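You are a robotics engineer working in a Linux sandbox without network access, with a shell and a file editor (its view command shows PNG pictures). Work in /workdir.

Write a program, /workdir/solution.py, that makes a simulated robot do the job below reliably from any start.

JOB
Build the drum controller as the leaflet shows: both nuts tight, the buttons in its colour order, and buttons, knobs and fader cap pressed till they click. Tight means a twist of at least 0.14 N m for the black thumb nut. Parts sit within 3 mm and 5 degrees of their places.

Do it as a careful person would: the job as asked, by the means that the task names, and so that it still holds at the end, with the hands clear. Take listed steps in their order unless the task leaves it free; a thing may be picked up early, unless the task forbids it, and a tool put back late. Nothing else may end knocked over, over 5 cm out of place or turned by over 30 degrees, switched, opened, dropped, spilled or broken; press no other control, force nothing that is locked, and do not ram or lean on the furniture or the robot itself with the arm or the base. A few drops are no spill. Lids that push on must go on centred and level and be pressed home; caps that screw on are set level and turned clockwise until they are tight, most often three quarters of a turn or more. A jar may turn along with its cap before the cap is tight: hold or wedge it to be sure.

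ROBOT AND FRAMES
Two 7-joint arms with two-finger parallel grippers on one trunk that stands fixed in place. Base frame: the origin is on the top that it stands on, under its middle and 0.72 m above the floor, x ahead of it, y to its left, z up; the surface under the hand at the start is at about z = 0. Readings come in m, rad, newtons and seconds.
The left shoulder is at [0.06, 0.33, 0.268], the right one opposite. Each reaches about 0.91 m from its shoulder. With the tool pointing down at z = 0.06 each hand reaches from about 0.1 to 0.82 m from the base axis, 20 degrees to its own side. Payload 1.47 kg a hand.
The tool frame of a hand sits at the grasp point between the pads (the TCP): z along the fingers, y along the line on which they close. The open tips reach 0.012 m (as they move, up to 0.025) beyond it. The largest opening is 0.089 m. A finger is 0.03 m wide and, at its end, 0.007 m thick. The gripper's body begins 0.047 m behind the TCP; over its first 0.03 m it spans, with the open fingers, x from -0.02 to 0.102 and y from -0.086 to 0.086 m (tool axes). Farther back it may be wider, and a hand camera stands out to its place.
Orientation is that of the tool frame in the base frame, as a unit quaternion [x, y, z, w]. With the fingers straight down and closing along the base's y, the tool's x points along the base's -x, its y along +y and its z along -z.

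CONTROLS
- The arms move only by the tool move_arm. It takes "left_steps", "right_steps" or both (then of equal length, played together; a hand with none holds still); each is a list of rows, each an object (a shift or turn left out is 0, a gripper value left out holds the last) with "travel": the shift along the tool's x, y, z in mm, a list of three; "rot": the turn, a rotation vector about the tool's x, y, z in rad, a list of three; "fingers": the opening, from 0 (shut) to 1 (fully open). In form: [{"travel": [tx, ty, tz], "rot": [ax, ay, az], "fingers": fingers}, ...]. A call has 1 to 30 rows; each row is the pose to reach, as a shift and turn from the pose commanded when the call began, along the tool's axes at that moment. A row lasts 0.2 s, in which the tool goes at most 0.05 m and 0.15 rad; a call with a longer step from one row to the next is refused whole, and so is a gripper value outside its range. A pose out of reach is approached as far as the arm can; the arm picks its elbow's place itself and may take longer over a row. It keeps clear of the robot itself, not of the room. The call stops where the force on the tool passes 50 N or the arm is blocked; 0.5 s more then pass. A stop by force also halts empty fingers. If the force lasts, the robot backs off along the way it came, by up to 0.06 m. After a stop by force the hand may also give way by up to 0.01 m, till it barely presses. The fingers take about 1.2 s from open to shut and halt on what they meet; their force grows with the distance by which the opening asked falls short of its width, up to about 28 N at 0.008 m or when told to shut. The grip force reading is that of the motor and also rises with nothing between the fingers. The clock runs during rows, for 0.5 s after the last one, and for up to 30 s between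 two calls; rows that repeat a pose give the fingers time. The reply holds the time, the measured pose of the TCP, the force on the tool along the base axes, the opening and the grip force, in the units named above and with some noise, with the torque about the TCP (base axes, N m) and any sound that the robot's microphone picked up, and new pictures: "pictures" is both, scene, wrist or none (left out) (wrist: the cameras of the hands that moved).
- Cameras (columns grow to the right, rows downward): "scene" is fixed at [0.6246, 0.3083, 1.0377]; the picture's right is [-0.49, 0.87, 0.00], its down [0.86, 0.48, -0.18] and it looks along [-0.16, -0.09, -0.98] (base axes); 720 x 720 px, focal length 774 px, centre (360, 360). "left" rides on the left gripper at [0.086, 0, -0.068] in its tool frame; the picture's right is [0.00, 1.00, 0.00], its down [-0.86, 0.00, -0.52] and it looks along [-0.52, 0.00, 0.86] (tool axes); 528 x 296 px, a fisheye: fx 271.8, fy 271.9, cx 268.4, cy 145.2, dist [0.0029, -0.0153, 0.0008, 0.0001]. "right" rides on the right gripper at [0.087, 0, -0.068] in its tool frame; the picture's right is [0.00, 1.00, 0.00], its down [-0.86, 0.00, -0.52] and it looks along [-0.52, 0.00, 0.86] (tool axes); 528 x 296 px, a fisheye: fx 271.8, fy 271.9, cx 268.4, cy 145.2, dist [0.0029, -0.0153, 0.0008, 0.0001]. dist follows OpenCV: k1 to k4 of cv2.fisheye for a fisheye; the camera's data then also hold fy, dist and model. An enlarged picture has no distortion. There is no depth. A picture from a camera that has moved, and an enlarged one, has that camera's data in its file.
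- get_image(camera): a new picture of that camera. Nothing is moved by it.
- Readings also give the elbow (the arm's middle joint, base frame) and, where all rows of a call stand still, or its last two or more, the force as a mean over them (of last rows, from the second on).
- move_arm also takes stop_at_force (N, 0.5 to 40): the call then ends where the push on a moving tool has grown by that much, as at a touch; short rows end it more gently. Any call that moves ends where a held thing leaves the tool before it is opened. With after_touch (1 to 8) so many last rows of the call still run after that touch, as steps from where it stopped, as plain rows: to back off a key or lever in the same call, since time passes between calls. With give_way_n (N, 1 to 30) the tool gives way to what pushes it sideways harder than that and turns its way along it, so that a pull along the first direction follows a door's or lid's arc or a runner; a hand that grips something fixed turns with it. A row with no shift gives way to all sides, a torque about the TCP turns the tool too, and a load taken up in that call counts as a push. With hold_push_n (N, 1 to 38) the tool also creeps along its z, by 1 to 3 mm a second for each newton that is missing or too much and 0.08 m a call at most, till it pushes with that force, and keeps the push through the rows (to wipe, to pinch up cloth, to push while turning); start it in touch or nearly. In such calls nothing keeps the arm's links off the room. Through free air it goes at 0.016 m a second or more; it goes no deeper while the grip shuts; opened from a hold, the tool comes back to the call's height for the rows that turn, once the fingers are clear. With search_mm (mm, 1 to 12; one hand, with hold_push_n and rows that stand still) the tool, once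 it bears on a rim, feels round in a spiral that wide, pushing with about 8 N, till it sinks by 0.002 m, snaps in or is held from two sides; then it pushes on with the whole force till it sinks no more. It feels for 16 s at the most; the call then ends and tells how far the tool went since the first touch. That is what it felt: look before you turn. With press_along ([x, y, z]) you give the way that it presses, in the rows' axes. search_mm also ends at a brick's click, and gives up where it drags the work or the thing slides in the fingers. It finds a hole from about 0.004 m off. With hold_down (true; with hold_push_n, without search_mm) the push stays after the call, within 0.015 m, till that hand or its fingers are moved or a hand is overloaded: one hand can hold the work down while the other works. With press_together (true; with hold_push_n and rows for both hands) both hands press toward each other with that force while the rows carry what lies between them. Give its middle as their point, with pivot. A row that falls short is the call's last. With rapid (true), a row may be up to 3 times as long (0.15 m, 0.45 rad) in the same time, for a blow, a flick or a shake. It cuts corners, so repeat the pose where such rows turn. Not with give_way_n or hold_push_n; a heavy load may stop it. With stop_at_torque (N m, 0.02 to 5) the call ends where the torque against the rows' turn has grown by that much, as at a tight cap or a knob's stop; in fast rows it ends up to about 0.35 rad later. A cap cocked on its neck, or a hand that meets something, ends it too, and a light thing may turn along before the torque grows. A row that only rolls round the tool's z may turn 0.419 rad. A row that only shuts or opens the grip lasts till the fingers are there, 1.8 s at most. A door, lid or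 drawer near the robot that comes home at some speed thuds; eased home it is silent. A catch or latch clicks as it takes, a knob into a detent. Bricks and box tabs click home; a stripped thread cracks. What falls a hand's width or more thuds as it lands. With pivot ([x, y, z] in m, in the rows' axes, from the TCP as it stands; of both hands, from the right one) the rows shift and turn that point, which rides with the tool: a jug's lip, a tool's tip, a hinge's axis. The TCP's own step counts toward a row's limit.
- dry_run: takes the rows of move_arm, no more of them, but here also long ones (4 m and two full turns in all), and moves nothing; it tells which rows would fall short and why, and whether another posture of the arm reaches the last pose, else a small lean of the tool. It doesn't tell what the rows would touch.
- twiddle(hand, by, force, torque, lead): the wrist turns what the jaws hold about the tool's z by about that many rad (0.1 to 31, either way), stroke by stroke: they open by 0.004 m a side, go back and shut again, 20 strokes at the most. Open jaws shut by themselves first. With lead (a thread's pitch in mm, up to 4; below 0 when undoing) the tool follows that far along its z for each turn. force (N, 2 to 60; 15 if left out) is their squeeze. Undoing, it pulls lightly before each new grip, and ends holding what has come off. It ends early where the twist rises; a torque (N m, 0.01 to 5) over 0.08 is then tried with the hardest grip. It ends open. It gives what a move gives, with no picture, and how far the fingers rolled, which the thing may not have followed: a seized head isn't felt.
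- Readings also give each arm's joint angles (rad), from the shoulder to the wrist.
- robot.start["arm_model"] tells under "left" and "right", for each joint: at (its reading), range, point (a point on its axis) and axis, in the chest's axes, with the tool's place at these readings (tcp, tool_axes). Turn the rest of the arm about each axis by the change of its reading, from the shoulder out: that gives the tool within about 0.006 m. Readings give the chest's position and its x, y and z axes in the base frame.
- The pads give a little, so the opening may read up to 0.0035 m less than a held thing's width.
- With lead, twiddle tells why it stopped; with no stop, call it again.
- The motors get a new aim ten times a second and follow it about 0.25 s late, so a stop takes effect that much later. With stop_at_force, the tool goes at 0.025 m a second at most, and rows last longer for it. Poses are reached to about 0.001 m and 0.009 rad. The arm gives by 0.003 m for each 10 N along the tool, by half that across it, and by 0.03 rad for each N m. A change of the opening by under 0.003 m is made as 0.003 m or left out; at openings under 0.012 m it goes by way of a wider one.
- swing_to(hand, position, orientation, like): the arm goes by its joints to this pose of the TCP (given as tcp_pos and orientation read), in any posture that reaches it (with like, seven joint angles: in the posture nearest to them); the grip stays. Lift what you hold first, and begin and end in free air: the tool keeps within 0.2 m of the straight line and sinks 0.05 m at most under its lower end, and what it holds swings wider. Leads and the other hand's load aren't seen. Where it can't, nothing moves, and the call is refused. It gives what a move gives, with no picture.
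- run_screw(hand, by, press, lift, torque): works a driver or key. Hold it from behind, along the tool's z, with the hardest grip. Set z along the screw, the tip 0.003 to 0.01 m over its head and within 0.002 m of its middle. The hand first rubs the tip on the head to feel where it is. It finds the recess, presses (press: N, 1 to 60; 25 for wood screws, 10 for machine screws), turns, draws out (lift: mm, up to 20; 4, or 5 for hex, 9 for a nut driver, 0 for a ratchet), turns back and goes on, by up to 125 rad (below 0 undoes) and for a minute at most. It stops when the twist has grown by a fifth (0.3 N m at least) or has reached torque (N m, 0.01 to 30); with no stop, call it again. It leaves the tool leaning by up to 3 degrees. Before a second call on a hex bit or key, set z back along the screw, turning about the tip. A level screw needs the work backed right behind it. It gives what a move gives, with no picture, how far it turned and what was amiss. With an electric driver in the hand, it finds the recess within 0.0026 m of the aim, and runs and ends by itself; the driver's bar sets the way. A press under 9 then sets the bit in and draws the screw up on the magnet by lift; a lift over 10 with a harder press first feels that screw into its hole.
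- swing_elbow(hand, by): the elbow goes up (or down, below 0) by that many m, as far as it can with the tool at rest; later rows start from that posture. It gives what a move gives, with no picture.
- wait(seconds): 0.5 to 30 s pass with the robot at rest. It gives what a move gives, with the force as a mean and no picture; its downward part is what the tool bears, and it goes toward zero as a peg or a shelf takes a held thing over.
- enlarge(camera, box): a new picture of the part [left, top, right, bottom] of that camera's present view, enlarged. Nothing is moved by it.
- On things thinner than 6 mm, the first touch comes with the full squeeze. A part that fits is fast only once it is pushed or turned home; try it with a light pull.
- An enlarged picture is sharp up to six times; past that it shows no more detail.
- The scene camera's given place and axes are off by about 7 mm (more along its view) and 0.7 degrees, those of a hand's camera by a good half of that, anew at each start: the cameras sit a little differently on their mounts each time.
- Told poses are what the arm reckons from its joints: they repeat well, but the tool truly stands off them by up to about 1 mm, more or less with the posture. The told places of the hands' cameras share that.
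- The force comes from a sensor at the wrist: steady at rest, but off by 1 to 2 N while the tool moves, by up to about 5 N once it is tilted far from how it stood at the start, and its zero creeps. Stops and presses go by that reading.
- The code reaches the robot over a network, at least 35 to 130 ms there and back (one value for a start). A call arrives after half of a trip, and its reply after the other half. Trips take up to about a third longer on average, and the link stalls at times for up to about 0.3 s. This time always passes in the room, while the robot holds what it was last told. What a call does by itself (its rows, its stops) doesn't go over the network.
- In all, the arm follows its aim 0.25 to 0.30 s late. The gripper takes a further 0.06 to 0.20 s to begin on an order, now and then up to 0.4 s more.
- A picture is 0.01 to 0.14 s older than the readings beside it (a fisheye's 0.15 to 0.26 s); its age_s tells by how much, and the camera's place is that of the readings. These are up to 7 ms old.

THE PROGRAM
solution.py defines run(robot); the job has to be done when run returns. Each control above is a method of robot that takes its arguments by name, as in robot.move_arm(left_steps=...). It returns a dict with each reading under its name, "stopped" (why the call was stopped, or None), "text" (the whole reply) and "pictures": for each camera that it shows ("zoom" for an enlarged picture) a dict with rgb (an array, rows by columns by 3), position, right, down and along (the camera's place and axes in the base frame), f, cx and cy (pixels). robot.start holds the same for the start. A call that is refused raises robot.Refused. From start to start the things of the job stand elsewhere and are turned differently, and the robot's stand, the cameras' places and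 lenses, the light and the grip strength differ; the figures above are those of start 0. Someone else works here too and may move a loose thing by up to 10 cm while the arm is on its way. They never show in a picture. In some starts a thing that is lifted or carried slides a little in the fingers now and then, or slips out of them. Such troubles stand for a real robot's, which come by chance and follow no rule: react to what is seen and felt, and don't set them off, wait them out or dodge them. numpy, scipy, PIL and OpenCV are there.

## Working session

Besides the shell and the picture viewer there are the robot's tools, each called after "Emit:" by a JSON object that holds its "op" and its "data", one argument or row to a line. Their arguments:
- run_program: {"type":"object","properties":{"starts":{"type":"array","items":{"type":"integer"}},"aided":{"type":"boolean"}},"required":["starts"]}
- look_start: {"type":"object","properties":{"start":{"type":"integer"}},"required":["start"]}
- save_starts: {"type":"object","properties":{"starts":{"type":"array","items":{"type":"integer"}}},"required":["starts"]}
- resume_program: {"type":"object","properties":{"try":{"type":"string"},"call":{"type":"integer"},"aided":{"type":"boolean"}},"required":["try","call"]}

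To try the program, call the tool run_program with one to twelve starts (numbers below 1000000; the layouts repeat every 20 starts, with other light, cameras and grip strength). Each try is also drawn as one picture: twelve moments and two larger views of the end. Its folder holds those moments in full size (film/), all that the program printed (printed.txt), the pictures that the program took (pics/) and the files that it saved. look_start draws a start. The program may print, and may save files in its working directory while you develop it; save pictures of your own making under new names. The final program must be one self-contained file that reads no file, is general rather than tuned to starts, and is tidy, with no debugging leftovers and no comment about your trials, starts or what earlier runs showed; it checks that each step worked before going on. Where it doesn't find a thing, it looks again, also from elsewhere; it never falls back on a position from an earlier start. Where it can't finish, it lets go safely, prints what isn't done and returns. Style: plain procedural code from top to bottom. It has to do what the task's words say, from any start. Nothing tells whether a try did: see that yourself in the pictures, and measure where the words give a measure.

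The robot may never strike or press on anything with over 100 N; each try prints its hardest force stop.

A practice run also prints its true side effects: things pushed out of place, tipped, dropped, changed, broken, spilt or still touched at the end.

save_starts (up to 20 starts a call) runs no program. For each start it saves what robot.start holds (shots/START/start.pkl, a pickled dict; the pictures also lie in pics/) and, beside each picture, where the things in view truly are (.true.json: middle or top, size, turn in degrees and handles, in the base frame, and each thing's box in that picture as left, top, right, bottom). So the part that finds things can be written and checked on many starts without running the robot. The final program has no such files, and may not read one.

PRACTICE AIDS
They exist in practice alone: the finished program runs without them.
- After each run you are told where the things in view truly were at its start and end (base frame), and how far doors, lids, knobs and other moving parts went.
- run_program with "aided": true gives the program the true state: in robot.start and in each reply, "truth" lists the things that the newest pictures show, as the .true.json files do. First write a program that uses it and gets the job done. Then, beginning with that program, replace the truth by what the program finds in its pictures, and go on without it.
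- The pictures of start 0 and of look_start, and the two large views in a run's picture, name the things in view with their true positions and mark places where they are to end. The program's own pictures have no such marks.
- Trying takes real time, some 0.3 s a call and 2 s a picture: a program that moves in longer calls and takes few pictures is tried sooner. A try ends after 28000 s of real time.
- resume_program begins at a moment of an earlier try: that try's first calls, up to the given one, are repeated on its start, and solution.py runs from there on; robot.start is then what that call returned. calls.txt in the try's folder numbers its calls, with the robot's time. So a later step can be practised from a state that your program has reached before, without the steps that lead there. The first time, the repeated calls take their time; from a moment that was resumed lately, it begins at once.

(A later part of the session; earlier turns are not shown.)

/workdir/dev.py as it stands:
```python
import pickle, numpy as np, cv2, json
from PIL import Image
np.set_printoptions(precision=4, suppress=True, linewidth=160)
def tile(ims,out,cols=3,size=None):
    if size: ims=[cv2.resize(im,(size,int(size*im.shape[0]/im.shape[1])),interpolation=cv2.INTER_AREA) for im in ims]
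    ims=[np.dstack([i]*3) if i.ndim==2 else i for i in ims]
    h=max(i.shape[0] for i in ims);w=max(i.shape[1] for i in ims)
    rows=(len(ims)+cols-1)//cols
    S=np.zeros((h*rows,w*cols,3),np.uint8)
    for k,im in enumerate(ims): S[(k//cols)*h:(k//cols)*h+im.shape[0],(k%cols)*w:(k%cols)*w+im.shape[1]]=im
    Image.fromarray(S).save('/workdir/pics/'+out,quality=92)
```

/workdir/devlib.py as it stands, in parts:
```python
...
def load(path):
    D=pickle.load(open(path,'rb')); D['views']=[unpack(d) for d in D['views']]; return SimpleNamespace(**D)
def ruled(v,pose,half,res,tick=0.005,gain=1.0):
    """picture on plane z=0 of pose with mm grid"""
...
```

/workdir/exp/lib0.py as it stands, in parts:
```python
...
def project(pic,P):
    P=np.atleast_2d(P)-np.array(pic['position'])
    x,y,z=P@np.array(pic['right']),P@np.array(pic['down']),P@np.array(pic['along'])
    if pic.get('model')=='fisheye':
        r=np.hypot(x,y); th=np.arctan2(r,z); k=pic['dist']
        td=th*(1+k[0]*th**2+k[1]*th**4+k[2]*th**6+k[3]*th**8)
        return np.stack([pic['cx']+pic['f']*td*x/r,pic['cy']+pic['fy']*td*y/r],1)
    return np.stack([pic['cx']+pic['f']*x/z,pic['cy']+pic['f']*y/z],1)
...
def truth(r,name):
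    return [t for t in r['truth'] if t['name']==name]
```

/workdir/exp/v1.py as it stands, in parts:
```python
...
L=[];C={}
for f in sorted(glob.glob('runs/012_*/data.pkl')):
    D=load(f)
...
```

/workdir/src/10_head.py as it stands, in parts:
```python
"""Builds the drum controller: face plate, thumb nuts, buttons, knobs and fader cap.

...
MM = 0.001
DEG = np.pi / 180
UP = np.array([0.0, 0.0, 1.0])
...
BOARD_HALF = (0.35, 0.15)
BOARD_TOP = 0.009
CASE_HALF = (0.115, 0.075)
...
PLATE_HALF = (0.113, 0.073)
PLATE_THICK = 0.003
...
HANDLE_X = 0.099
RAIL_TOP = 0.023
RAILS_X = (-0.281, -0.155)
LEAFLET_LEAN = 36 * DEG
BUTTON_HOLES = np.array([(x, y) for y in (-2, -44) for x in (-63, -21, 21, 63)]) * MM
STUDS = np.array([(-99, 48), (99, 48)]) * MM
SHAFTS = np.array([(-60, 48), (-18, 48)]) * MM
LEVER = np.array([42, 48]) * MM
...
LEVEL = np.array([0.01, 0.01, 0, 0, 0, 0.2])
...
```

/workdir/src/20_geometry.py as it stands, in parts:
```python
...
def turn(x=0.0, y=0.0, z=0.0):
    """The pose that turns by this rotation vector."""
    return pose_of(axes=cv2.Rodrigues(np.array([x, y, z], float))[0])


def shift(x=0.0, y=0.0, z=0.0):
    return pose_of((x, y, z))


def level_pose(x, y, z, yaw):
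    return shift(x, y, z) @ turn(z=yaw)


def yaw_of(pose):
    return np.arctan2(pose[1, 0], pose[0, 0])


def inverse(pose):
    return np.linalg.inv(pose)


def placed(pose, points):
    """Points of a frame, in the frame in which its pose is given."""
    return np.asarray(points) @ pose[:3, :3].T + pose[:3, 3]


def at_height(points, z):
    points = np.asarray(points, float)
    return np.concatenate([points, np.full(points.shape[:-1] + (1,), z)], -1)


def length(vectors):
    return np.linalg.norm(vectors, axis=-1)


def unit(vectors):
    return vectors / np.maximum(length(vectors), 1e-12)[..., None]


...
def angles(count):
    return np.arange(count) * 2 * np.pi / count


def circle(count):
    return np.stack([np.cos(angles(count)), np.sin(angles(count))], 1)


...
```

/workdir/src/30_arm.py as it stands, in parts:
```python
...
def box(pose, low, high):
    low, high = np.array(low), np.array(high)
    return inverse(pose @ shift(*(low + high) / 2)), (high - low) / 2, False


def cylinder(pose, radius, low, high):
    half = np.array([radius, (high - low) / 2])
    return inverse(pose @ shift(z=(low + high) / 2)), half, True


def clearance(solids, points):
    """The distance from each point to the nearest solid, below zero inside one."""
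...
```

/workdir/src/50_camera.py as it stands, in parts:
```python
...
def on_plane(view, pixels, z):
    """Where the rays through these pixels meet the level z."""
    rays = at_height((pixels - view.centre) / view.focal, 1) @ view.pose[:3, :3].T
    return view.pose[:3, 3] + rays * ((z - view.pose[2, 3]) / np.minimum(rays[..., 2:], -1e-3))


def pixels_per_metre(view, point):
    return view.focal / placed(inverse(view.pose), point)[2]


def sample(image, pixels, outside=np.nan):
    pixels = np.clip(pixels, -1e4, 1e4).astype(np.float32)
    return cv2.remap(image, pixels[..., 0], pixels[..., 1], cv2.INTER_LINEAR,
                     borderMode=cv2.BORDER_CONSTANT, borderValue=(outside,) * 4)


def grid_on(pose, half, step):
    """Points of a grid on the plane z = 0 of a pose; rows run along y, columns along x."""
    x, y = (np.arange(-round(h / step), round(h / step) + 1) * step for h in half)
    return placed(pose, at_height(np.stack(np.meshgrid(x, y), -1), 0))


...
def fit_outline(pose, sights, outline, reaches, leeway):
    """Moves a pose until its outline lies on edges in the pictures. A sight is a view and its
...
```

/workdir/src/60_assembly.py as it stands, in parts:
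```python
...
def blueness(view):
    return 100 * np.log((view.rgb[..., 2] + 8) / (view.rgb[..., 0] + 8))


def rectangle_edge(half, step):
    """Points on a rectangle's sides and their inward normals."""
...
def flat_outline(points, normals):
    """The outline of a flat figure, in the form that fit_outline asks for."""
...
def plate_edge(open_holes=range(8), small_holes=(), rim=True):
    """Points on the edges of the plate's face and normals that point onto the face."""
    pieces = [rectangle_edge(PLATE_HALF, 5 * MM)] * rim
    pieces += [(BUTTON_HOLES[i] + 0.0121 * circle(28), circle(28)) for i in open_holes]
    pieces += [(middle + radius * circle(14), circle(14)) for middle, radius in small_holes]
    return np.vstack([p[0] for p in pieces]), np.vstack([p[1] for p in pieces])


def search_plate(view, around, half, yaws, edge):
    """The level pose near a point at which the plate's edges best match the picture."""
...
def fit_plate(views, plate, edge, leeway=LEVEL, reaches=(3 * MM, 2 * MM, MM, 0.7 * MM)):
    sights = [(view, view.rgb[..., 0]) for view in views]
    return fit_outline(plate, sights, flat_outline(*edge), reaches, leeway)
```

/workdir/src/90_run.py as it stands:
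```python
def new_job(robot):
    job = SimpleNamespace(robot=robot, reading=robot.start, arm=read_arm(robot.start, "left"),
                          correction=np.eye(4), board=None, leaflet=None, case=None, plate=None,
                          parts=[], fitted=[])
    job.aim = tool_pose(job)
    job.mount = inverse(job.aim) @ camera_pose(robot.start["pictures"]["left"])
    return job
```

View /workdir/pics/a.jpg

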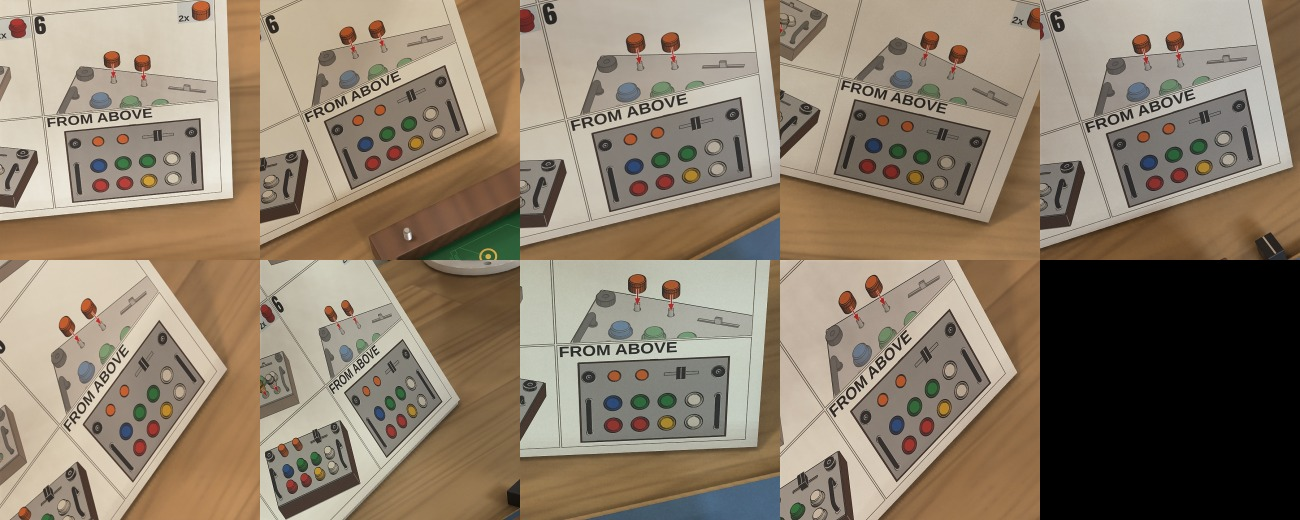

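View /workdir/pics/b.jpg

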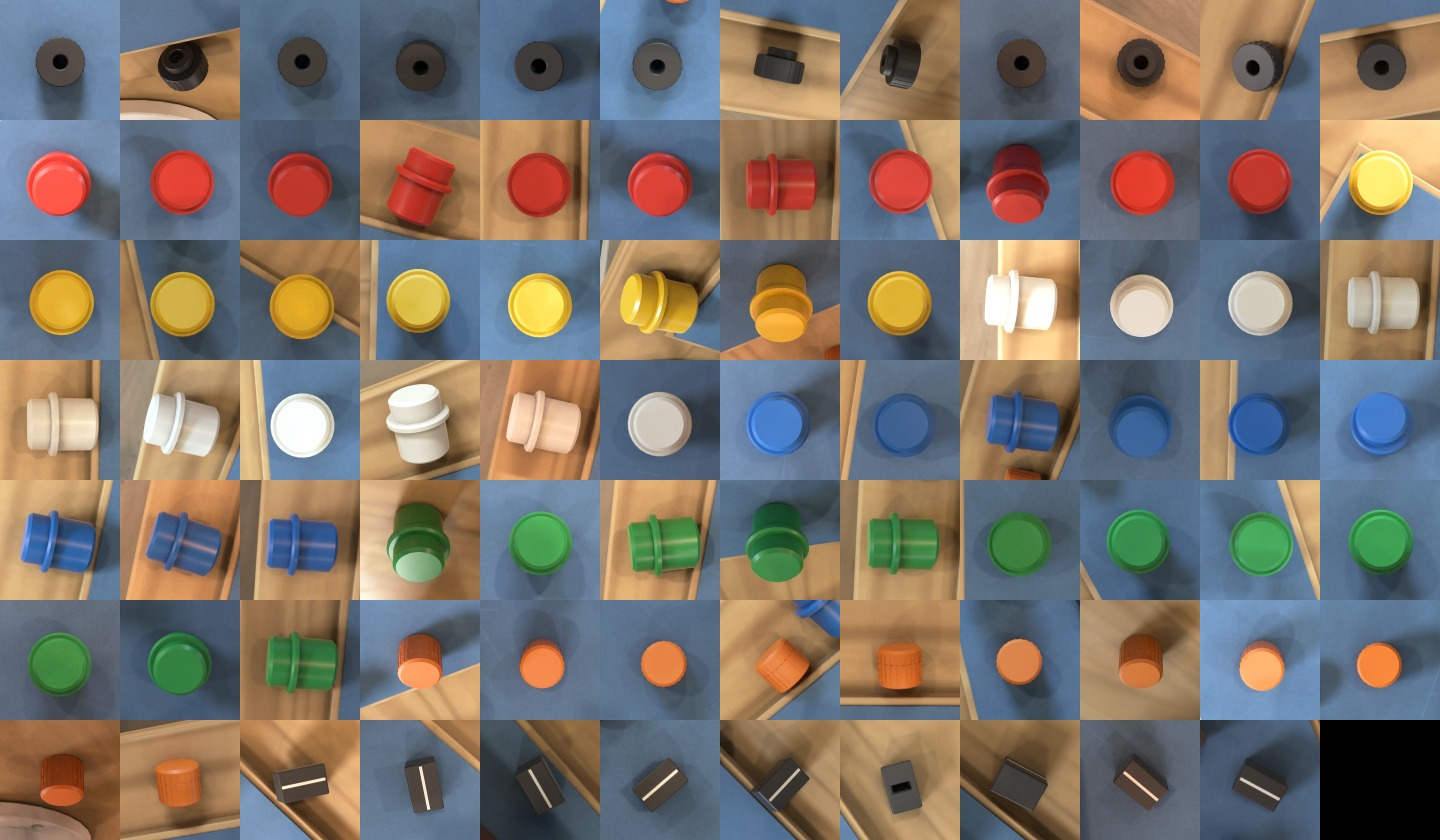

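```bash
cd /workdir && python3 -c "import matplotlib; print(matplotlib.__version__)"; python3 -c "import sklearn" ; cat > exp/v2.py <<'EOF'
import sys; sys.path.insert(0,'/workdir')
from devlib import *
col={'red':(255,0,0),'yellow':(230,200,0),'white':(255,255,255),'blue':(0,80,255),'green':(0,200,0),'orange':(255,130,0),'black':(255,0,255),'fader':(255,0,255),'board':(0,255,255),'wood':(140,100,60)}
P=np.zeros((2,700,700,3),np.uint8)
rng=np.random.default_rng(0)
def plot(rgb,ref,name):
    l=np.log(rgb+6)-np.log(ref+6)
    a=l[:,0]-l[:,1]; b=l[:,2]-l[:,1]; y=l.mean(1)
    for k,(u,w) in enumerate(((a,b),(a-b-0.8,y))):
        P[k,np.clip((150+200*k-w*220).astype(int),0,699),np.clip((250+u*220).astype(int),0,699)]=col[name]
for f in sorted(glob.glob('runs/012_*/data.pkl')):
    D=load(f)
    pl=[t for t in D.truth if t['name']=='face plate'][0]
    B=level_pose(*pl['centre'][:2],0.009,pl['yaw']*DEG)@shift(0.218,-0.023)
    meds=[];W=[]
    for v in D.views:
        if v.tag!='survey': continue
        g=grid_on(B,(0.34,0.14),0.004); c=sample(v.rgb,project(v,g)).reshape(-1,3); c=c[np.isfinite(c[:,0])]; c=c[c[:,2]>1.15*c[:,0]+3]; meds.append(c)
        g=grid_on(B@shift(0,-0.172,-0.009),(0.34,0.012),0.003); c=sample(np.where(v.hidden[...,None],np.nan,v.rgb),project(v,g)).reshape(-1,3); W.append(c[np.isfinite(c[:,0])])
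    A=np.vstack(meds); ref=np.median(A,0); W=np.vstack(W)
    print(f[5:17],ref,np.median(W,0),np.log(np.median(W,0)+6)-np.log(ref+6),[int(np.median(m[:,1])) for m in meds])
    plot(A[rng.integers(len(A),size=1500)],ref,'board'); plot(W[rng.integers(len(W),size=1500)],ref,'wood')
    for v in D.views:
        if v.tag=='close':
            t=D.truth[v.thing]; c=project(v,t['centre']); s=pixels_per_metre(v,t['centre'])*min(t['size'])*0.38
            p=c+s*np.sqrt(rng.random((150,1)))*unit(rng.normal(size=(150,2)))
            plot(sample(cv2.GaussianBlur(v.rgb,(0,0),1.5),p[:,None])[:,0],ref,t['name'].split()[0])
for k in range(2):
    for x in np.arange(-1,2.1,0.5): cv2.putText(P[k],'%g'%x,(int(250+x*220),695),0,0.4,(200,200,200)); P[k,::6,int(250+x*220)]=90
    for x in np.arange(-1.5,1.1 if k else 0.6,0.5): cv2.putText(P[k],'%g'%x,(0,int(150+200*k-x*220)),0,0.4,(200,200,200)); P[k,int(150+200*k-x*220),::6]=90
tile(list(P),'a.jpg',2)
EOF
python3 exp/v2.py
```

```text
012_start21/ [110.3145 135.     165.    ] [248.3672 206.6875 147.3188] [ 0.7825  0.4111 -0.1091] [135, 106, 111, 133, 142, 142, 134, 138]
012_start22/ [ 97.6836 116.9375 139.3267] [220.3428 169.645  114.1943] [ 0.7807  0.3568 -0.1899] [121, 108, 108, 113, 117, 119, 112, 130]
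012_start25/ [ 80.0312 101.168  123.2148] [184.125  145.2993  99.3125] [ 0.793   0.3449 -0.2045] [111, 92, 89, 104, 106, 101, 99, 104]
012_start30/ [ 89.3047 108.9688 128.1172] [204.1001 150.8965 100.2578] [ 0.7905  0.3109 -0.2328] [111, 100, 87, 109, 115, 109, 108, 118]
012_start31/ [ 85.3301 112.418  143.375 ] [198.834  163.5625 118.6504] [ 0.8077  0.359  -0.1809] [110, 100, 101, 109, 120, 115, 120, 116]
012_start33/ [ 99.9805 131.6094 165.3438] [235.0059 200.3105 144.5713] [ 0.8216  0.405  -0.1292] [135, 115, 110, 124, 141, 125, 143, 141]
012_start36/ [ 83.4375 109.2373 136.417 ] [202.7188 164.9834 116.7812] [ 0.8474  0.3946 -0.1484] [124, 112, 91, 111, 108, 107, 109, 115]
012_start37/ [ 93.9902 102.2266 115.8594] [212.498  146.4961  93.0078] [ 0.7817  0.3429 -0.2077] [109, 100, 102, 104, 101, 99, 106, 97]
012_start39/ [ 76.5938  95.8418 118.1602] [180.0176 137.0625  95.79  ] [ 0.8119  0.3399 -0.1987] [106, 79, 78, 106, 104, 95, 106, 90]Traceback (most recent call last):
  File "<string>", line 1, in <module>
    import matplotlib; print(matplotlib.__version__)
    ^^^^^^^^^^^^^^^^^
ModuleNotFoundError: No module named 'matplotlib'
Traceback (most recent call last):
  File "<string>", line 1, in <module>
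    import sklearn
ModuleNotFoundError: No module named 'sklearn'
```

View /workdir/pics/a.jpg

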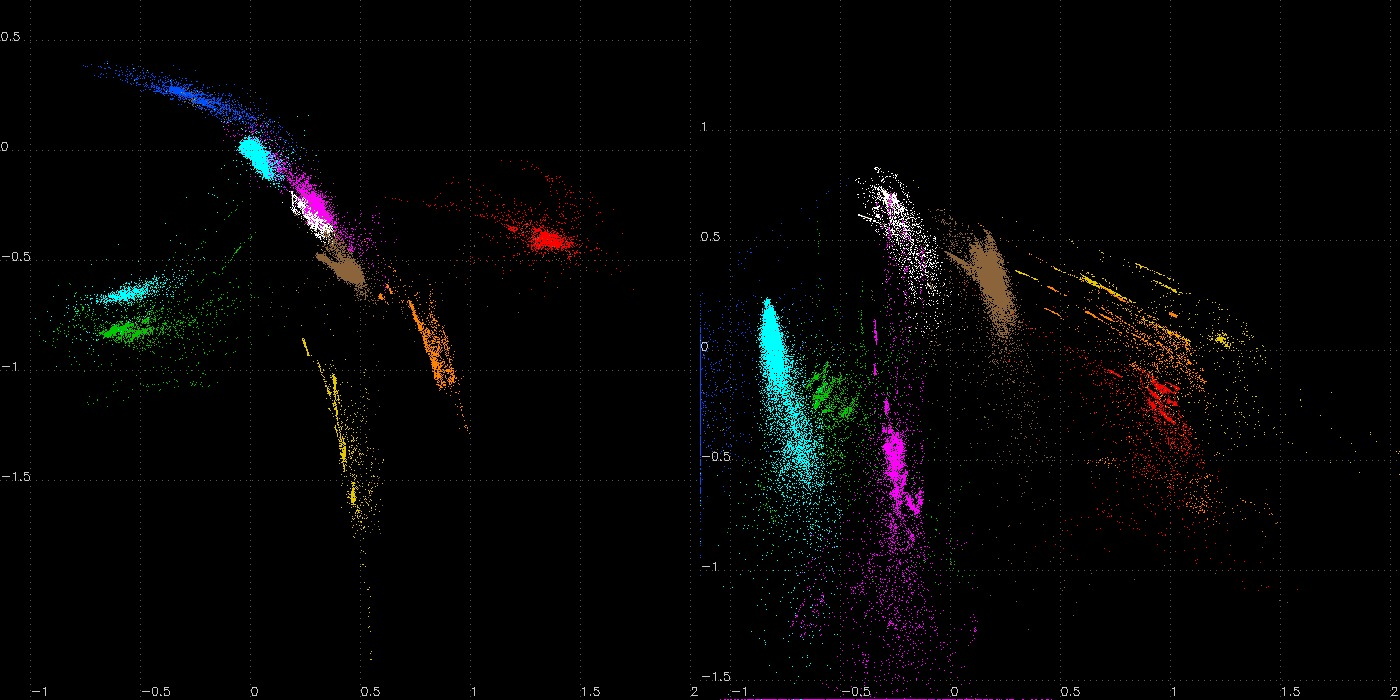

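```bash
cd /workdir && cat > src/55_colour.py <<'EOF'
# ---------------------------------------------------------------- colours

# Shades as (red over green, blue over green, brightness), in logarithms against the blue board.
PALETTE = {
    "board": [(0, 0, 0), (0.07, -0.06, -0.5), (0.05, -0.02, -0.9)],
    "wood": [(0.44, -0.53, 0.3), (0.47, -0.58, -0.2), (0.5, -0.6, -0.7), (0.33, -0.48, 0.5)],
    "floor": [(0.36, -0.4, 0)],
    "white": [(0.24, -0.27, 0.7), (0.3, -0.35, 0.4)],
    "black": [(0.28, -0.24, -0.5), (0.2, -0.14, -1.2), (0.42, -0.33, -1.3)],
    "blue": [(-0.2, 0.2, 0), (-0.25, 0.23, -0.6)],
    "green": [(-0.4, -0.7, -0.4), (-0.05, -0.5, 0.2)],
    "red": [(1.25, -0.4, -0.4), (0.9, -0.3, 0.1)],
    "orange": [(0.68, -0.7, 0.25), (0.87, -0.95, -0.4)],
    "yellow": [(0.28, -0.9, 0.4), (0.47, -1.25, -0.1)],
}


def shades(job, view, blur=1.0):
    """A picture as shades, in which light and shadow count for less than colour."""
    logs = np.log((cv2.GaussianBlur(view.rgb, (0, 0), blur) + 6) / (job.board_rgb + 6))
    return (logs @ [[1, 0, 0.1], [-1, -1, 0.1], [0, 1, 0.1]]).astype(np.float32)


def colour_masks(job, view):
    image = shades(job, view)
    gaps = [np.min([length(image - np.float32(shade) * np.float32([1, 1, 0.3])) for shade in group], 0)
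            for group in PALETTE.values()]
    nearest = np.argmin(gaps, 0)
    return {colour: (nearest == i) & ~view.hidden for i, colour in enumerate(PALETTE)}


def board_colour(views, board):
    grid = grid_on(board, np.subtract(BOARD_HALF, 0.02), 5 * MM)
    rgb = np.nan_to_num(np.vstack([sample(view.rgb, project(view, grid)) for view in views]))
    return np.median(rgb[(rgb[..., 2] > 1.05 * rgb[..., 0]) & (rgb[..., 2] > rgb[..., 1])], 0)


EOF
cat >> devlib.py <<'EOF'
COL={'red':(255,0,0),'yellow':(230,200,0),'white':(255,255,255),'blue':(0,80,255),'green':(0,200,0),'orange':(255,130,0),'black':(255,0,255),'board':(20,50,60),'wood':(80,60,30),'floor':(90,90,90)}
def paint(M):
    im=np.zeros(M['red'].shape+(3,),np.uint8)
    for k in M: im[M[k]]=COL[k]
    return im
def true_board(T):
    pl=[t for t in T if t['name']=='face plate'][0]
    return level_pose(*pl['centre'][:2],0.009,pl['yaw']*DEG)@shift(0.218,-0.023)
def fake_job(D=None,s=0):
    start=pickle.load(open(f'/workdir/shots/{s%20}/start.pkl','rb'))
    job=new_job(SimpleNamespace(start=start))
    if D is not None:
        job.board=D.rough; job.case=D.case; job.correction=D.correction
        job.board_rgb=board_colour([v for v in D.views if v.tag=='survey'],job.board)
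    return job
def datasets():
    for f in sorted(glob.glob('/workdir/runs/012_*/data.pkl')):
        s=int(f.split('start')[1].split('/')[0]); D=load(f); yield s,D,fake_job(D,s)
EOF
cat > exp/v3.py <<'EOF'
import sys; sys.path.insert(0,'/workdir')
from devlib import *
C={};S=[]
for s,D,job in datasets():
    for v in D.views:
        if v.tag=='close':
            t=D.truth[v.thing]; n=t['name'].split()[0]
            if n in('white','black','fader','orange') or (n=='blue'):
                C.setdefault(n,[]).append(paint(colour_masks(job,v))[84:-84,84:-84])
        if v.tag=='survey' and s in(21,37): S.append(paint(colour_masks(job,v)))
tile([im for k in C for im in C[k]],'b.jpg',15,90); tile(S,'a.jpg',6,220)
EOF
python3 exp/v3.py
```

```text
(no output)
```

View /workdir/pics/b.jpg

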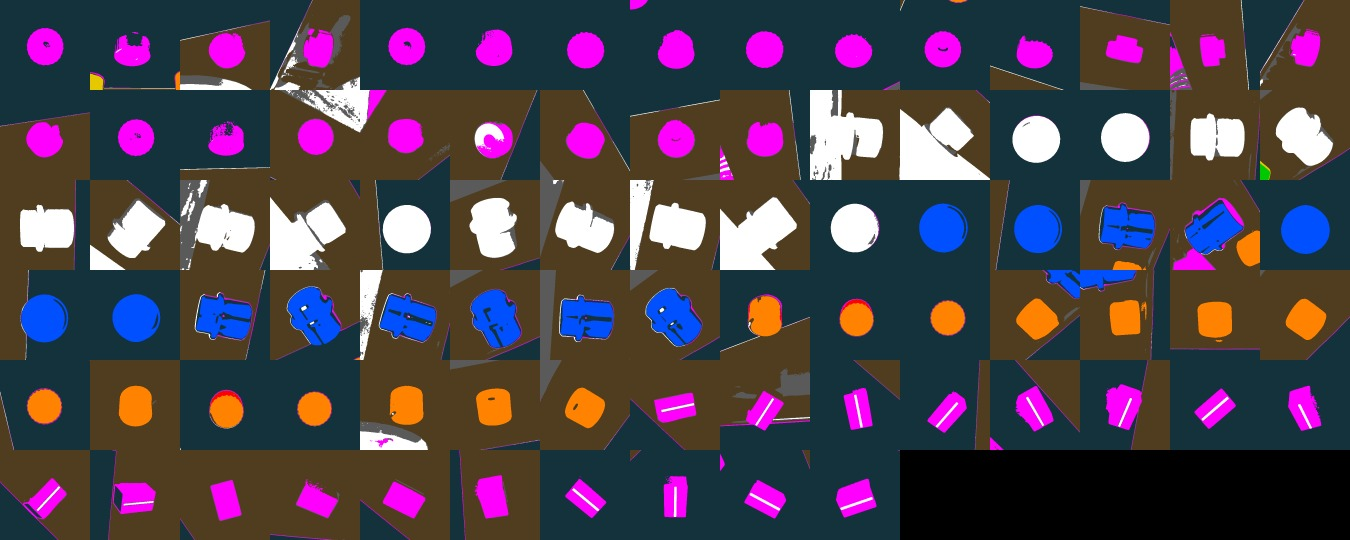

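View /workdir/pics/a.jpg

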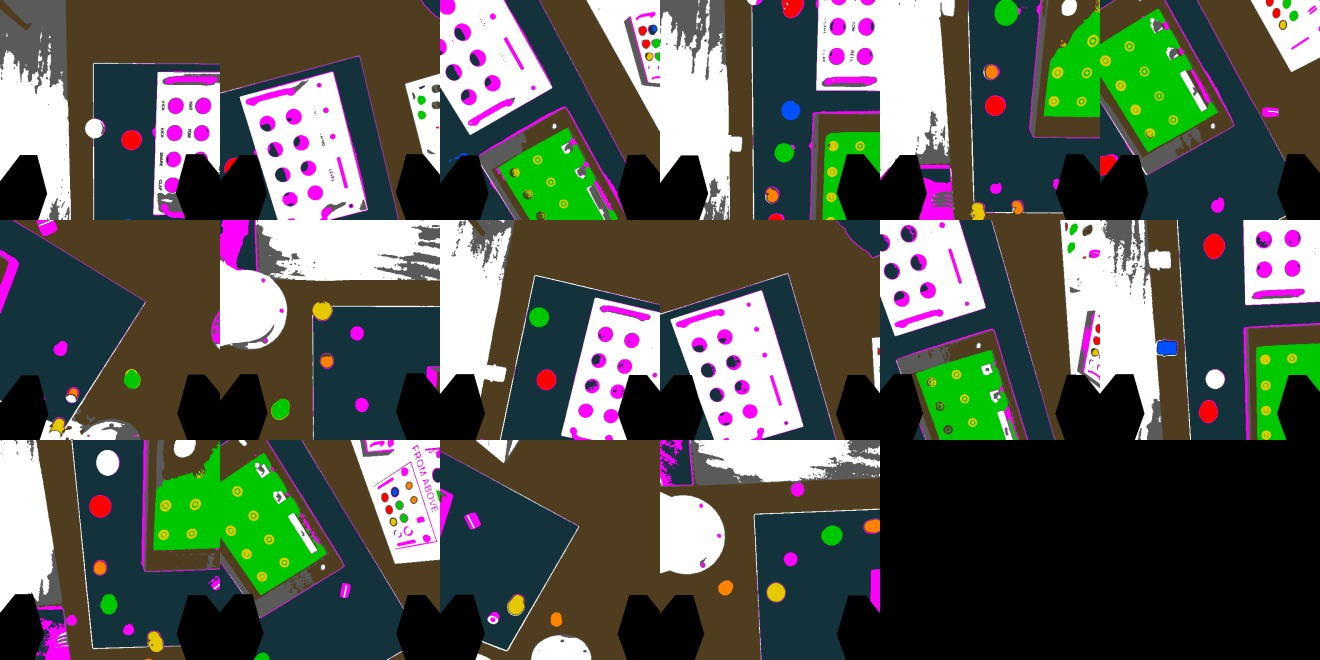

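```bash
cd /workdir && cat > src/70_parts.py <<'EOF'
# ---------------------------------------------------------------- the small parts

def turned_piece(*rings):
    """The corners of a convex piece from its rings (radius, height) in millimetres."""
    return np.vstack([at_height(radius * circle(32), z) for radius, z in rings]) * MM


def shape_of(name, pieces, rests, marks, **fitting):
    """A kind of part. It can rest in the given turns; a mark is the middle of a face, its
    normal and how much brighter than the face it is."""
    corners = np.vstack(pieces)
    height = corners[:, 2].max()
    return SimpleNamespace(name=name, pieces=pieces, corners=corners, height=height, rests=rests,
                           marks=marks, middle=UP * height / 2, **fitting)


def all_round(pose, count=24, share=1.0):
    return [turn(z=yaw * share) @ pose for yaw in angles(count)]


ON_END = [np.eye(4), turn(x=np.pi)]
BUTTON = shape_of(
    "button", [turned_piece((10.5, 0), (11.9, 1.5), (11.9, 17)),
               turned_piece((14.5, 17), (14.5, 19), (13.5, 20)),
               turned_piece((11.5, 20), (11.5, 29), (10, 30.5))],
    ON_END + all_round(turn(y=81.5 * DEG)), [])
NUT = shape_of(
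    "thumb nut", [turned_piece((6.75, 0), (6.75, 4)), turned_piece((10.5, 4), (11, 4.8), (11, 13.2), (10.5, 14))],
    ON_END + all_round(turn(y=90 * DEG)), [])
KNOB = shape_of(
    "knob", [turned_piece((10, 0), (10, 15.5), (8.7, 17))],
    ON_END + all_round(turn(y=90 * DEG), 12, 0.5), [((0, 0, 0), -UP, -1), ((0, 0, 0.017), UP, 0)])
CAP = shape_of(
    "fader cap", [np.array([(x, y, z) for x in (-7, 7) for y in (-11, 11) for z in (0, 15)]) * MM],
    [rest for side in (np.eye(4), turn(y=90 * DEG), turn(x=90 * DEG)) for rest in all_round(side, 14, 0.5)],
    [((0, 0, 0), -UP, -1), ((0, 0, 0.015), UP, 1),
     ((0.007, 0, 0.0075), (1, 0, 0), 0), ((-0.007, 0, 0.0075), (-1, 0, 0), 0)])
SHAPES = {"black": (NUT, CAP), "orange": (KNOB,),
          **{colour: (BUTTON,) for colour in ("red", "yellow", "white", "blue", "green")}}


def middle_of(part):
    return placed(part.pose, part.shape.middle)


def tilt_of(pose):
    return np.arccos(np.clip(pose[2, 2], -1, 1))


def part_solids(part):
    corners, middle = placed(part.pose, part.shape.corners), middle_of(part)
    return [cylinder(shift(*middle[:2]), length(corners[:, :2] - middle[:2]).max(), 0, corners[:, 2].max())]


def silhouette(shape, count=120):
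    """The outline of a part, in the form that fit_outline asks for."""
    def outline(view, pose):
        hulls = []
        for piece in shape.pieces:
            corners = placed(pose, piece)
            corners = corners[cv2.convexHull(project(view, corners).astype(np.float32), returnPoints=False)[:, 0]]
            ahead = np.roll(corners, -1, 0)
            sides = project(view, ahead) - project(view, corners)
            hulls.append((corners, ahead, length(sides), unit(sides)[:, ::-1] * [-1, 1]))
        starts, ends, spans, normals = (np.concatenate(column) for column in zip(*hulls))
        way = (np.arange(count) + 0.5) / count * spans.sum()
        side = np.searchsorted(np.cumsum(spans), way)
        points = ends[side] + (starts - ends)[side] * ((np.cumsum(spans)[side] - way) / spans[side])[:, None]
        pixels, bare = project(view, points), np.ones(count, bool)
        for corners, _, _, inward in hulls:
            bare &= (pixels @ inward.T - np.sum(project(view, corners) * inward, 1)).min(1) < 0.05
        return points[bare], normals[side][bare]
    return outline


def patch(view, point, step=0.5 * MM, size=160):
    """The part of a view around a point, at a fixed scale."""
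    scale = 1 / (step * pixels_per_metre(view, point))
    corner = project(view, point) - size / 2 / scale
    pixels = corner + np.indices((size, size)).T / scale
    return SimpleNamespace(pose=view.pose, focal=view.focal * scale, centre=(view.centre - corner) * scale,
                           rgb=sample(cv2.GaussianBlur(view.rgb, (0, 0), 0.4 / scale), pixels, 0),
                           hidden=sample(view.hidden.astype(np.float32), pixels, 1) > 0)


def edge_maps(job, view, colour):
    """For 16 directions, how much each pixel looks like an edge that leads into this colour."""
    image = shades(job, view, 0.6)
    mask = cv2.GaussianBlur(colour_masks(job, view)[colour].astype(np.float32), (0, 0), 1)
    (image_y, image_x), (mask_y, mask_x) = np.gradient(image, axis=(0, 1)), np.gradient(mask)
    hidden = ndimage.binary_dilation(view.hidden, iterations=2)
    maps = []
    for x, y in circle(16):
        edge = length(x * image_x + y * image_y) - length(y * image_x - x * image_y)
        entry = x * mask_x + y * mask_y - np.abs(y * mask_x - x * mask_y)
        both = 0.5 * np.clip(edge / 0.04, 0, 1) + 0.5 * np.clip(entry / 0.2, 0, 1)
        maps.append(cv2.GaussianBlur(np.where(hidden, 0.3, both), (0, 0), 0.8))
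    return np.array(maps)


def match_outline(sights, shape, pose, shifts=np.zeros((1, 3))):
    """How well a part's outline lies on edge maps, from 0 to 1, for each shift of its pose."""
    scores = []
    for view, maps in sights:
        points, normals = silhouette(shape, 80)(view, pose)
        moves = project(view, points.mean(0) + shifts) - project(view, points.mean(0))
        pixels = np.clip(project(view, points) + moves[:, None] + 0.5, 0, len(maps[0]) - 1).astype(int)
        directions = np.round(np.arctan2(normals[:, 1], normals[:, 0]) * 8 / np.pi).astype(int)
        scores.append(maps[directions, pixels[..., 1], pixels[..., 0]].mean(1))
    return np.mean(scores, 0)


def floors_near(job, point):
    """The heights of what a part near this point may lie on."""
    heights = []
    for pose, half in ((job.plate, PLATE_HALF), (job.board, BOARD_HALF)):
        outside = np.inf if pose is None else (np.abs(placed(inverse(pose), point)[:2]) - half).max()
        if outside < 0.02:
            heights.append(pose[2, 3])
        if outside < -0.015:
            return heights
    return heights + [0.0]


def resting_poses(job, sights, colour, point):
    """The ways in which a part of this colour may lie near a point, the best match first."""
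    shifts = grid_on(np.eye(4), (0.012, 0.012), MM).reshape(-1, 3)
    first = sights[0][0]
    found = []
    for shape in SHAPES[colour]:
        for rest in shape.rests:
            for floor in floors_near(job, point):
                pose = rest @ shift(*-shape.middle)
                height = floor - placed(pose, shape.corners)[:, 2].min()
                pose = shift(*on_plane(first, project(first, point), height)) @ pose
                scores = match_outline(sights, shape, pose, shifts)
                found.append(SimpleNamespace(colour=colour, shape=shape, score=scores.max(),
                                             pose=shift(*shifts[scores.argmax()]) @ pose))
    return sorted(found, key=lambda part: -part.score)


def edge_sights(job, views, colour, point):
    return [(view, edge_maps(job, view, colour)) for view in (patch(view, point) for view in views)]


def fit_part(job, views, shape, pose, leeway, reaches=(2 * MM, 1.5 * MM, MM, 0.7 * MM, 0.5 * MM)):
    """Like fit_outline for a part, which is turned about its middle."""
    centred = shift(*shape.middle)
    pose, share = fit_outline(pose @ centred, [(view, 400 * shades(job, view)) for view in views],
                              lambda view, at: silhouette(shape)(view, at @ inverse(centred)), reaches, leeway)
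    return pose @ inverse(centred), share


def open_ground(job, view):
    """The pixels of a view in which a loose part could show."""
    pixels = np.indices((66, 66)).T * 8 + 3.5
    spots = np.stack([on_plane(view, pixels, z) for z in (0.012, 0.024, 0.036, 0.048, 0.1, 0.15)])
    on_board = placed(inverse(job.board), on_plane(view, pixels, 0))
    room = np.minimum.reduce([clearance(large_solids(job), spots).min(0) - 3 * MM,
                              on_board[..., 1] - TABLE_EDGE, on_plane(view, pixels, 0)[..., 0] - 0.04])
    return cv2.resize(room, view.hidden.shape) > 0


def blobs(job, view, mask):
    """Where the patches of a mask lie that have the size of a part."""
    scale = pixels_per_metre(view, on_plane(view, np.array(mask.shape) / 2, 0.02))
    disc = cv2.getStructuringElement(cv2.MORPH_ELLIPSE, (2 * round(1.5 * MM * scale) + 1,) * 2)
    mask = cv2.morphologyEx(cv2.morphologyEx(mask.astype(np.uint8), cv2.MORPH_CLOSE, disc), cv2.MORPH_OPEN, disc)
    _, _, boxes, middles = cv2.connectedComponentsWithStats(mask)
    return [on_plane(view, middle, 0.018) for middle, area in zip(middles[1:], boxes[1:, 4])
            if 0.009 < np.sqrt(area) / scale < 0.06]


def spot_parts(job, view, colours=tuple(SHAPES)):
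    """The loose parts that show in a view, roughly placed."""
    masks, ground = colour_masks(job, view), open_ground(job, view)
    found = [resting_poses(job, edge_sights(job, [view], colour, point), colour, point)[0]
             for colour in colours for point in blobs(job, view, masks[colour] & ground)]
    return [part for part in found if part.score > 0.3]


def distinct(parts):
    """Of several sightings in one place, the best."""
    kept = []
    for part in sorted(parts, key=lambda part: -part.score):
        if all(length((middle_of(part) - middle_of(other))[:2]) > 0.017 for other in kept):
            kept.append(part)
    return kept


EOF
cat > src/35_world.py <<'EOF'
def plate_solids(plate):
    solids = [box(plate, (*np.negative(PLATE_HALF), -PLATE_THICK), (*PLATE_HALF, 0))]
    return solids + [box(plate, (x - 0.0045, -0.061, 0), (x + 0.0045, 0.009, 0.028))
                     for x in (-HANDLE_X, HANDLE_X)]


def large_solids(job):
    """The space behind the robot, its trunk, the arm's column, the leaflet, case and plate."""
    column = shift(*job.arm.point[0, :2])
    solids = [box(np.eye(4), (-2, -2, 0), (-0.2, 2, 2)),
              cylinder(np.eye(4), 0.07, 0, 1),
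              cylinder(column, 0.065, 0, 0.02),
              cylinder(column, 0.052, 0, 0.16),
              cylinder(column, 0.068, 0.16, 0.34)]
    if job.leaflet is not None:
        solids.append(job.leaflet)
    if job.case is not None:
        solids.append(box(job.case, (*np.negative(CASE_HALF), -0.04), (*CASE_HALF, 0)))
        solids += [cylinder(job.case @ shift(*pin), 0.004, 0, 0.015) for pin in (*STUDS, *SHAFTS, LEVER)]
    if job.plate is not None:
        solids += plate_solids(job.plate)
    return solids


def leaflet_solid(foot, left, right):
    return box(foot @ turn(x=-LEAFLET_LEAN), (left, 0, 0), (right, 0.3, 0.335))


def obstacles(job, without=None):
    """Everything known to stand in the hand's way, but for one part."""
    solids = [box(np.eye(4), (-2, -2, -1), (2, 2, 0))] + large_solids(job)
    if job.board is not None:
        solids.append(box(job.board, (*np.negative(BOARD_HALF), -BOARD_TOP), (*BOARD_HALF, 0)))
        solids += [box(job.board, (x - 0.007, -0.05, 0), (x + 0.007, 0.096, RAIL_TOP - BOARD_TOP))
                   for x in RAILS_X]
    for part in job.parts + job.fitted:
        if part is not without:
            solids += part_solids(part)
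    return solids


EOF
cat >> src/60_assembly.py <<'EOF'
def fit_board(views, board):
    sights = [(view, blueness(view)) for view in views]
    edge = flat_outline(*rectangle_edge(np.subtract(BOARD_HALF, 2 * MM), 5 * MM))
    return fit_outline(board, sights, edge, np.array([30, 20, 10, 5, 3]) * MM, 3 * LEVEL)


def find_leaflet(job, views):
    """The leaflet as a solid, from the white paper behind the board, or None."""
    ground = job.board @ shift(z=-BOARD_TOP)
    grid = grid_on(ground @ shift(y=0.26), (0.4, 0.1), 2 * MM)
    paper = np.any([sample(colour_masks(job, view)["white"].astype(np.float32), project(view, grid), 0) > 0.5
                    for view in views], 0)
    labels, _ = ndimage.label(ndimage.binary_opening(ndimage.binary_closing(paper), iterations=2))
    points = placed(inverse(ground), grid[(labels > 0) & (np.bincount(labels.ravel())[labels] > 400)])
    if len(points) == 0:
        return None
    feet = []
    for yaw in np.radians(np.arange(-30, 31)):
        local = placed(turn(z=-yaw), points)
        feet.append((yaw, local[local[:, 1] < local[:, 1].min() + 6 * MM]))
    yaw, foot = max(feet, key=lambda entry: len(entry[1]))
    return leaflet_solid(ground @ turn(z=yaw) @ shift(y=foot[:, 1].min() - 5 * MM),
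                         foot[:, 0].max() - LEAFLET_WIDTH - 0.03, foot[:, 0].min() + LEAFLET_WIDTH + 0.03)


EOF
sed -i 's/^LEAFLET_LEAN = 36 \* DEG/LEAFLET_LEAN = 36 * DEG\nLEAFLET_WIDTH = 0.42\nTABLE_EDGE = -0.188/' src/10_head.py
cat > exp/v4.py <<'EOF'
import sys; sys.path.insert(0,'/workdir')
from devlib import *
for s,D,job in datasets():
    t0=time.time()
    S=[v for v in D.views if v.tag=='survey']
    job.board,sh=fit_board(S,job.board); e=inverse(true_board(D.truth))@job.board
    job.leaflet=find_leaflet(job,S); L=[t for t in D.truth if t['name']=='leaflet'][0]; Lp=level_pose(*L['centre'][:2],0,L['yaw']*DEG)
    P=placed(job.board,(-0.218,0.023,0.017)); pl=search_plate(S[1],P,0.05,yaw_of(job.board)+np.radians(np.arange(-6,7,1.5)),plate_edge()); job.plate,sp=fit_plate(S[:3],pl,plate_edge())
    print('---',s,'board',e[:2,3]*1e3,round(yaw_of(e)/DEG,1),round(sh,2),'leaflet',None if job.leaflet is None else clearance([job.leaflet],placed(Lp,[(-0.21,-0.0965,0.005),(0.21,-0.0965,0.005),(0,0.09,0.26)]))*1e3,'plate',round(sp,2),(inverse(job.board)@job.plate)[:2,3])
    P=distinct([p for v in S for p in spot_parts(job,v)])
    used=set(); line=[]
    for t in D.truth:
        if t['size'][0]>0.05: continue
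        i=int(np.argmin([length(middle_of(p)-t['centre']) for p in P])); p=P[i]; d=length(middle_of(p)-t['centre'])
        ok=d<0.012 and p.shape.name in t['name'] and (p.colour in t['name'] or 'cap' in t['name'])
        if d<0.012: used.add(i)
        line.append('%s%s %.2f %.0fmm%s'%('' if ok else 'BAD(%s %s) '%(p.colour,p.shape.name),t['name'][:3],p.score,d*1e3,' t%d/%d'%(t['tilt'],tilt_of(p.pose)/DEG) if t['tilt'] or tilt_of(p.pose)>0.1 else ''))
    print(' | '.join(line)); print('  false',[(p.colour,round(p.score,2),(placed(inverse(job.board),middle_of(p))[:2]*1e3).round()) for i,p in enumerate(P) if i not in used],round(time.time()-t0,1))
EOF
python3 exp/v4.py 2>&1 | sed 's/np.float32//g; s/np.float64//g; s/array//g'
```

```text
--- 21 board [-3.1144 -1.7769] 0.5 0.87 leaflet [ 1.6511 -1.2937 -0.812 ] plate 0.86 [-0.2149  0.0268]
bla 0.91 2mm t0/180 | bla 0.80 4mm t0/180 | red 0.92 1mm | red 0.88 1mm | yel 0.86 9mm | whi 0.47 1mm t82/81 | blu 0.84 0mm | gre 0.88 1mm | gre 0.85 1mm | whi 0.79 1mm | ora 0.75 1mm | ora 0.69 1mm | fad 0.70 4mm t18/0
  false [('black', (0.44), ([100., 111.]))] 5.9
--- 22 board [-2.2791 -1.1367] -0.5 0.87 leaflet [-0.6306  2.1839 -0.2146] plate 0.63 [-0.215   0.0227]
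bla 0.72 3mm t90/90 | bla 0.81 2mm t0/180 | red 0.92 1mm | red 0.89 2mm | yel 0.82 1mm | whi 0.86 1mm | blu 0.90 2mm | gre 0.93 1mm | gre 0.70 1mm t82/81 | whi 0.90 1mm | ora 0.78 1mm | BAD(orange knob) ora 0.84 13mm | fad 0.70 2mm
  false [('orange', (0.84), ([ 276., -143.])), ('black', (0.4), ([ 471., -180.])), ('white', (0.37), ([ 201., -147.])), ('black', (0.36), ([ 355., -183.])), ('black', (0.34), ([ 284., -186.])), ('white', (0.32), ([-318.,  247.]))] 6.6
--- 25 board [0.5679 1.4732] 0.4 0.87 leaflet [-2.5853  0.0321 -2.2686] plate 0.57 [-0.219   0.0229]
bla 0.84 3mm t0/180 | bla 0.87 3mm t0/180 | red 0.89 1mm | red 0.87 1mm | yel 0.92 1mm | whi 0.85 1mm | blu 0.53 2mm t81/81 | gre 0.87 2mm | gre 0.77 1mm t82/81 | whi 0.80 1mm t82/81 | ora 0.81 1mm | ora 0.84 9mm t90/90 | fad 0.62 1mm
  false [('white', (0.33), ([-63., 245.])), ('white', (0.32), ([137., 195.]))] 6.5
--- 30 board [ 0.5518 -3.3752] -0.0 0.54 leaflet [ 3.8589 -2.1554 -0.1211] plate 0.66 [-0.2185  0.0269]
bla 0.81 3mm t0/180 | bla 0.82 3mm t0/180 | red 0.70 1mm t82/81 | red 0.92 1mm | yel 0.93 0mm | whi 0.72 1mm t82/81 | blu 0.89 0mm | gre 0.94 0mm | gre 0.84 1mm | whi 0.82 1mm | ora 0.87 10mm t90/90 | ora 0.87 10mm | fad 0.60 1mm
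  false [('white', (0.35), ([-23., 260.]))] 7.0
--- 31 board [2.0831 0.2069] 0.0 0.8 leaflet [-3.5582  2.6622 -1.4192] plate 0.58 [-0.2195  0.023 ]
bla 0.76 2mm t0/180 | bla 0.89 1mm t0/180 | red 0.87 1mm | red 0.77 1mm t82/81 | yel 0.93 1mm t0/180 | whi 0.72 2mm t81/81 | blu 0.87 9mm | gre 0.90 1mm | gre 0.89 1mm | whi 0.81 1mm | ora 0.91 1mm | ora 0.90 2mm | fad 0.56 6mm t24/0
  false [('white', (0.36), ([ 39., 253.]))] 6.1
--- 33 board [2.0195 1.2213] 0.3 0.87 leaflet [ 0.5199 -3.7279 -2.5886] plate 0.52 [-0.2195  0.0227]
bla 0.90 1mm t0/180 | bla 0.77 1mm t0/180 | red 0.90 1mm | red 0.94 1mm | yel 0.92 0mm t0/180 | whi 0.86 1mm | blu 0.89 1mm | gre 0.89 2mm | gre 0.93 1mm | whi 0.86 1mm | ora 0.77 1mm | ora 0.83 1mm | BAD(black thumb nut) fad 0.63 3mm t180/90
  false [('white', (0.38), ([513., -43.])), ('white', (0.32), ([-46., 251.]))] 5.6
--- 36 board [ 0.5642 -4.8596] -0.1 0.73 leaflet [-1.7051  3.4867 -0.088 ] plate 0.9 [-0.2192  0.0268]
bla 0.69 5mm t90/90 | bla 0.52 2mm t90/90 | red 0.89 0mm | red 0.91 1mm | yel 0.66 1mm t81/81 | whi 0.58 1mm t81/81 | blu 0.55 1mm t82/81 | gre 0.90 1mm | gre 0.92 1mm | whi 0.72 1mm | ora 0.92 1mm | ora 0.75 1mm t0/180 | BAD(black thumb nut) fad 0.70 4mm t90/90
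  false [] 7.2
--- 37 board [-2.0424 -2.2541] 0.3 0.79 leaflet [ 1.9292 -1.9973 -1.0204] plate 0.73 [-0.2151  0.0271]
bla 0.93 1mm t0/180 | bla 0.63 0mm t180/180 | red 0.92 1mm | red 0.95 0mm | yel 0.90 1mm | whi 0.72 1mm t81/81 | blu 0.61 0mm t82/81 | gre 0.91 1mm | gre 0.86 1mm | whi 0.89 1mm | ora 0.85 2mm | ora 0.76 1mm | fad 0.72 1mm
  false [('white', (0.36), ([-160.,  252.]))] 6.4
--- 39 board [-3.2654 -1.3709] -0.2 0.99 leaflet [-0.4738 -1.4717 -1.9685] plate 0.6 [-0.215  0.023]
bla 0.76 2mm t29/90 | bla 0.73 1mm t0/180 | red 0.88 0mm | red 0.89 1mm | yel 0.82 1mm | whi 0.85 1mm | blu 0.52 2mm t82/81 | gre 0.87 2mm | gre 0.69 0mm t82/81 | whi 0.81 1mm | ora 0.83 1mm t86/90 | ora 0.87 1mm | BAD(black thumb nut) fad 0.65 3mm t0/90
  false [] 7.3
```

```bash
cd /workdir && cat > exp/v5.py <<'EOF'
import sys; sys.path.insert(0,'/workdir')
from devlib import *
out=[]
for s,D,job in datasets():
    S=[v for v in D.views if v.tag=='survey']
    r=[]
    for m in (0,0.004):
        b,sh=fit_outline(job.board,[(v,blueness(v)) for v in S],flat_outline(*rectangle_edge(np.subtract(BOARD_HALF,m),5*MM)),np.array([30,20,10,5,3,2,1.5])*MM,3*LEVEL); r.append((b[:2,3],round(float(sh),2)))
    print(s,D.board[:1] if s==21 else [x['centre'] for x in D.board],r)
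    if s in(36,39,21):
        b=fit_outline(job.board,[(v,blueness(v)) for v in S],flat_outline(*rectangle_edge(np.subtract(BOARD_HALF,0.004 if r[1][1]>r[0][1] else 0),5*MM)),np.array([30,20,10,5,3,2,1.5])*MM,3*LEVEL)[0]
        for v in D.views:
            if v.tag=='close' and (s,v.thing) in((36,2),(39,2),(21,14)):
                p=placed(inverse(b),D.truth[v.thing]['centre']); out.append(ruled(v,b@shift(p[0],np.sign(p[1])*0.15),(0.03,0.045),0.0003,0.005))
tile(out,'a.jpg',6)
EOF
python3 exp/v5.py
```

```text
21 [{'name': 'blue work board', 'centre': [0.51, 0.188, 0.012], 'size': [0.7, 0.3, 0.023], 'yaw': 179.0, 'tilt': 0, 'foot_top_z': [0.0, 0.023]}] [(array([0.5151, 0.1915]), 0.51), (array([0.5107, 0.1875]), 0.96)]
22 [[0.503, 0.173, 0.012]] [(array([0.5057, 0.1678]), 0.52), (array([0.5021, 0.1728]), 0.68)]
25 [] [(array([0.5335, 0.1807]), 0.47), (array([0.5384, 0.1846]), 0.85)]
30 [] [(array([0.5324, 0.1949]), 0.25), (array([0.528 , 0.1941]), 0.9)]
31 [] [(array([0.5497, 0.188 ]), 0.44), (array([0.5541, 0.1923]), 0.68)]
33 [] [(array([0.5935, 0.1485]), 0.52), (array([0.5987, 0.1519]), 0.59)]
36 [] [(array([0.4938, 0.2595]), 0.47), (array([0.4982, 0.2556]), 0.89)]
37 [[0.524, 0.233, 0.012]] [(array([0.5276, 0.237 ]), 0.55), (array([0.5235, 0.2326]), 0.88)]
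39 [[0.544, 0.175, 0.012]] [(array([0.5484, 0.1704]), 0.53), (array([0.5443, 0.1752]), 0.75)]
```

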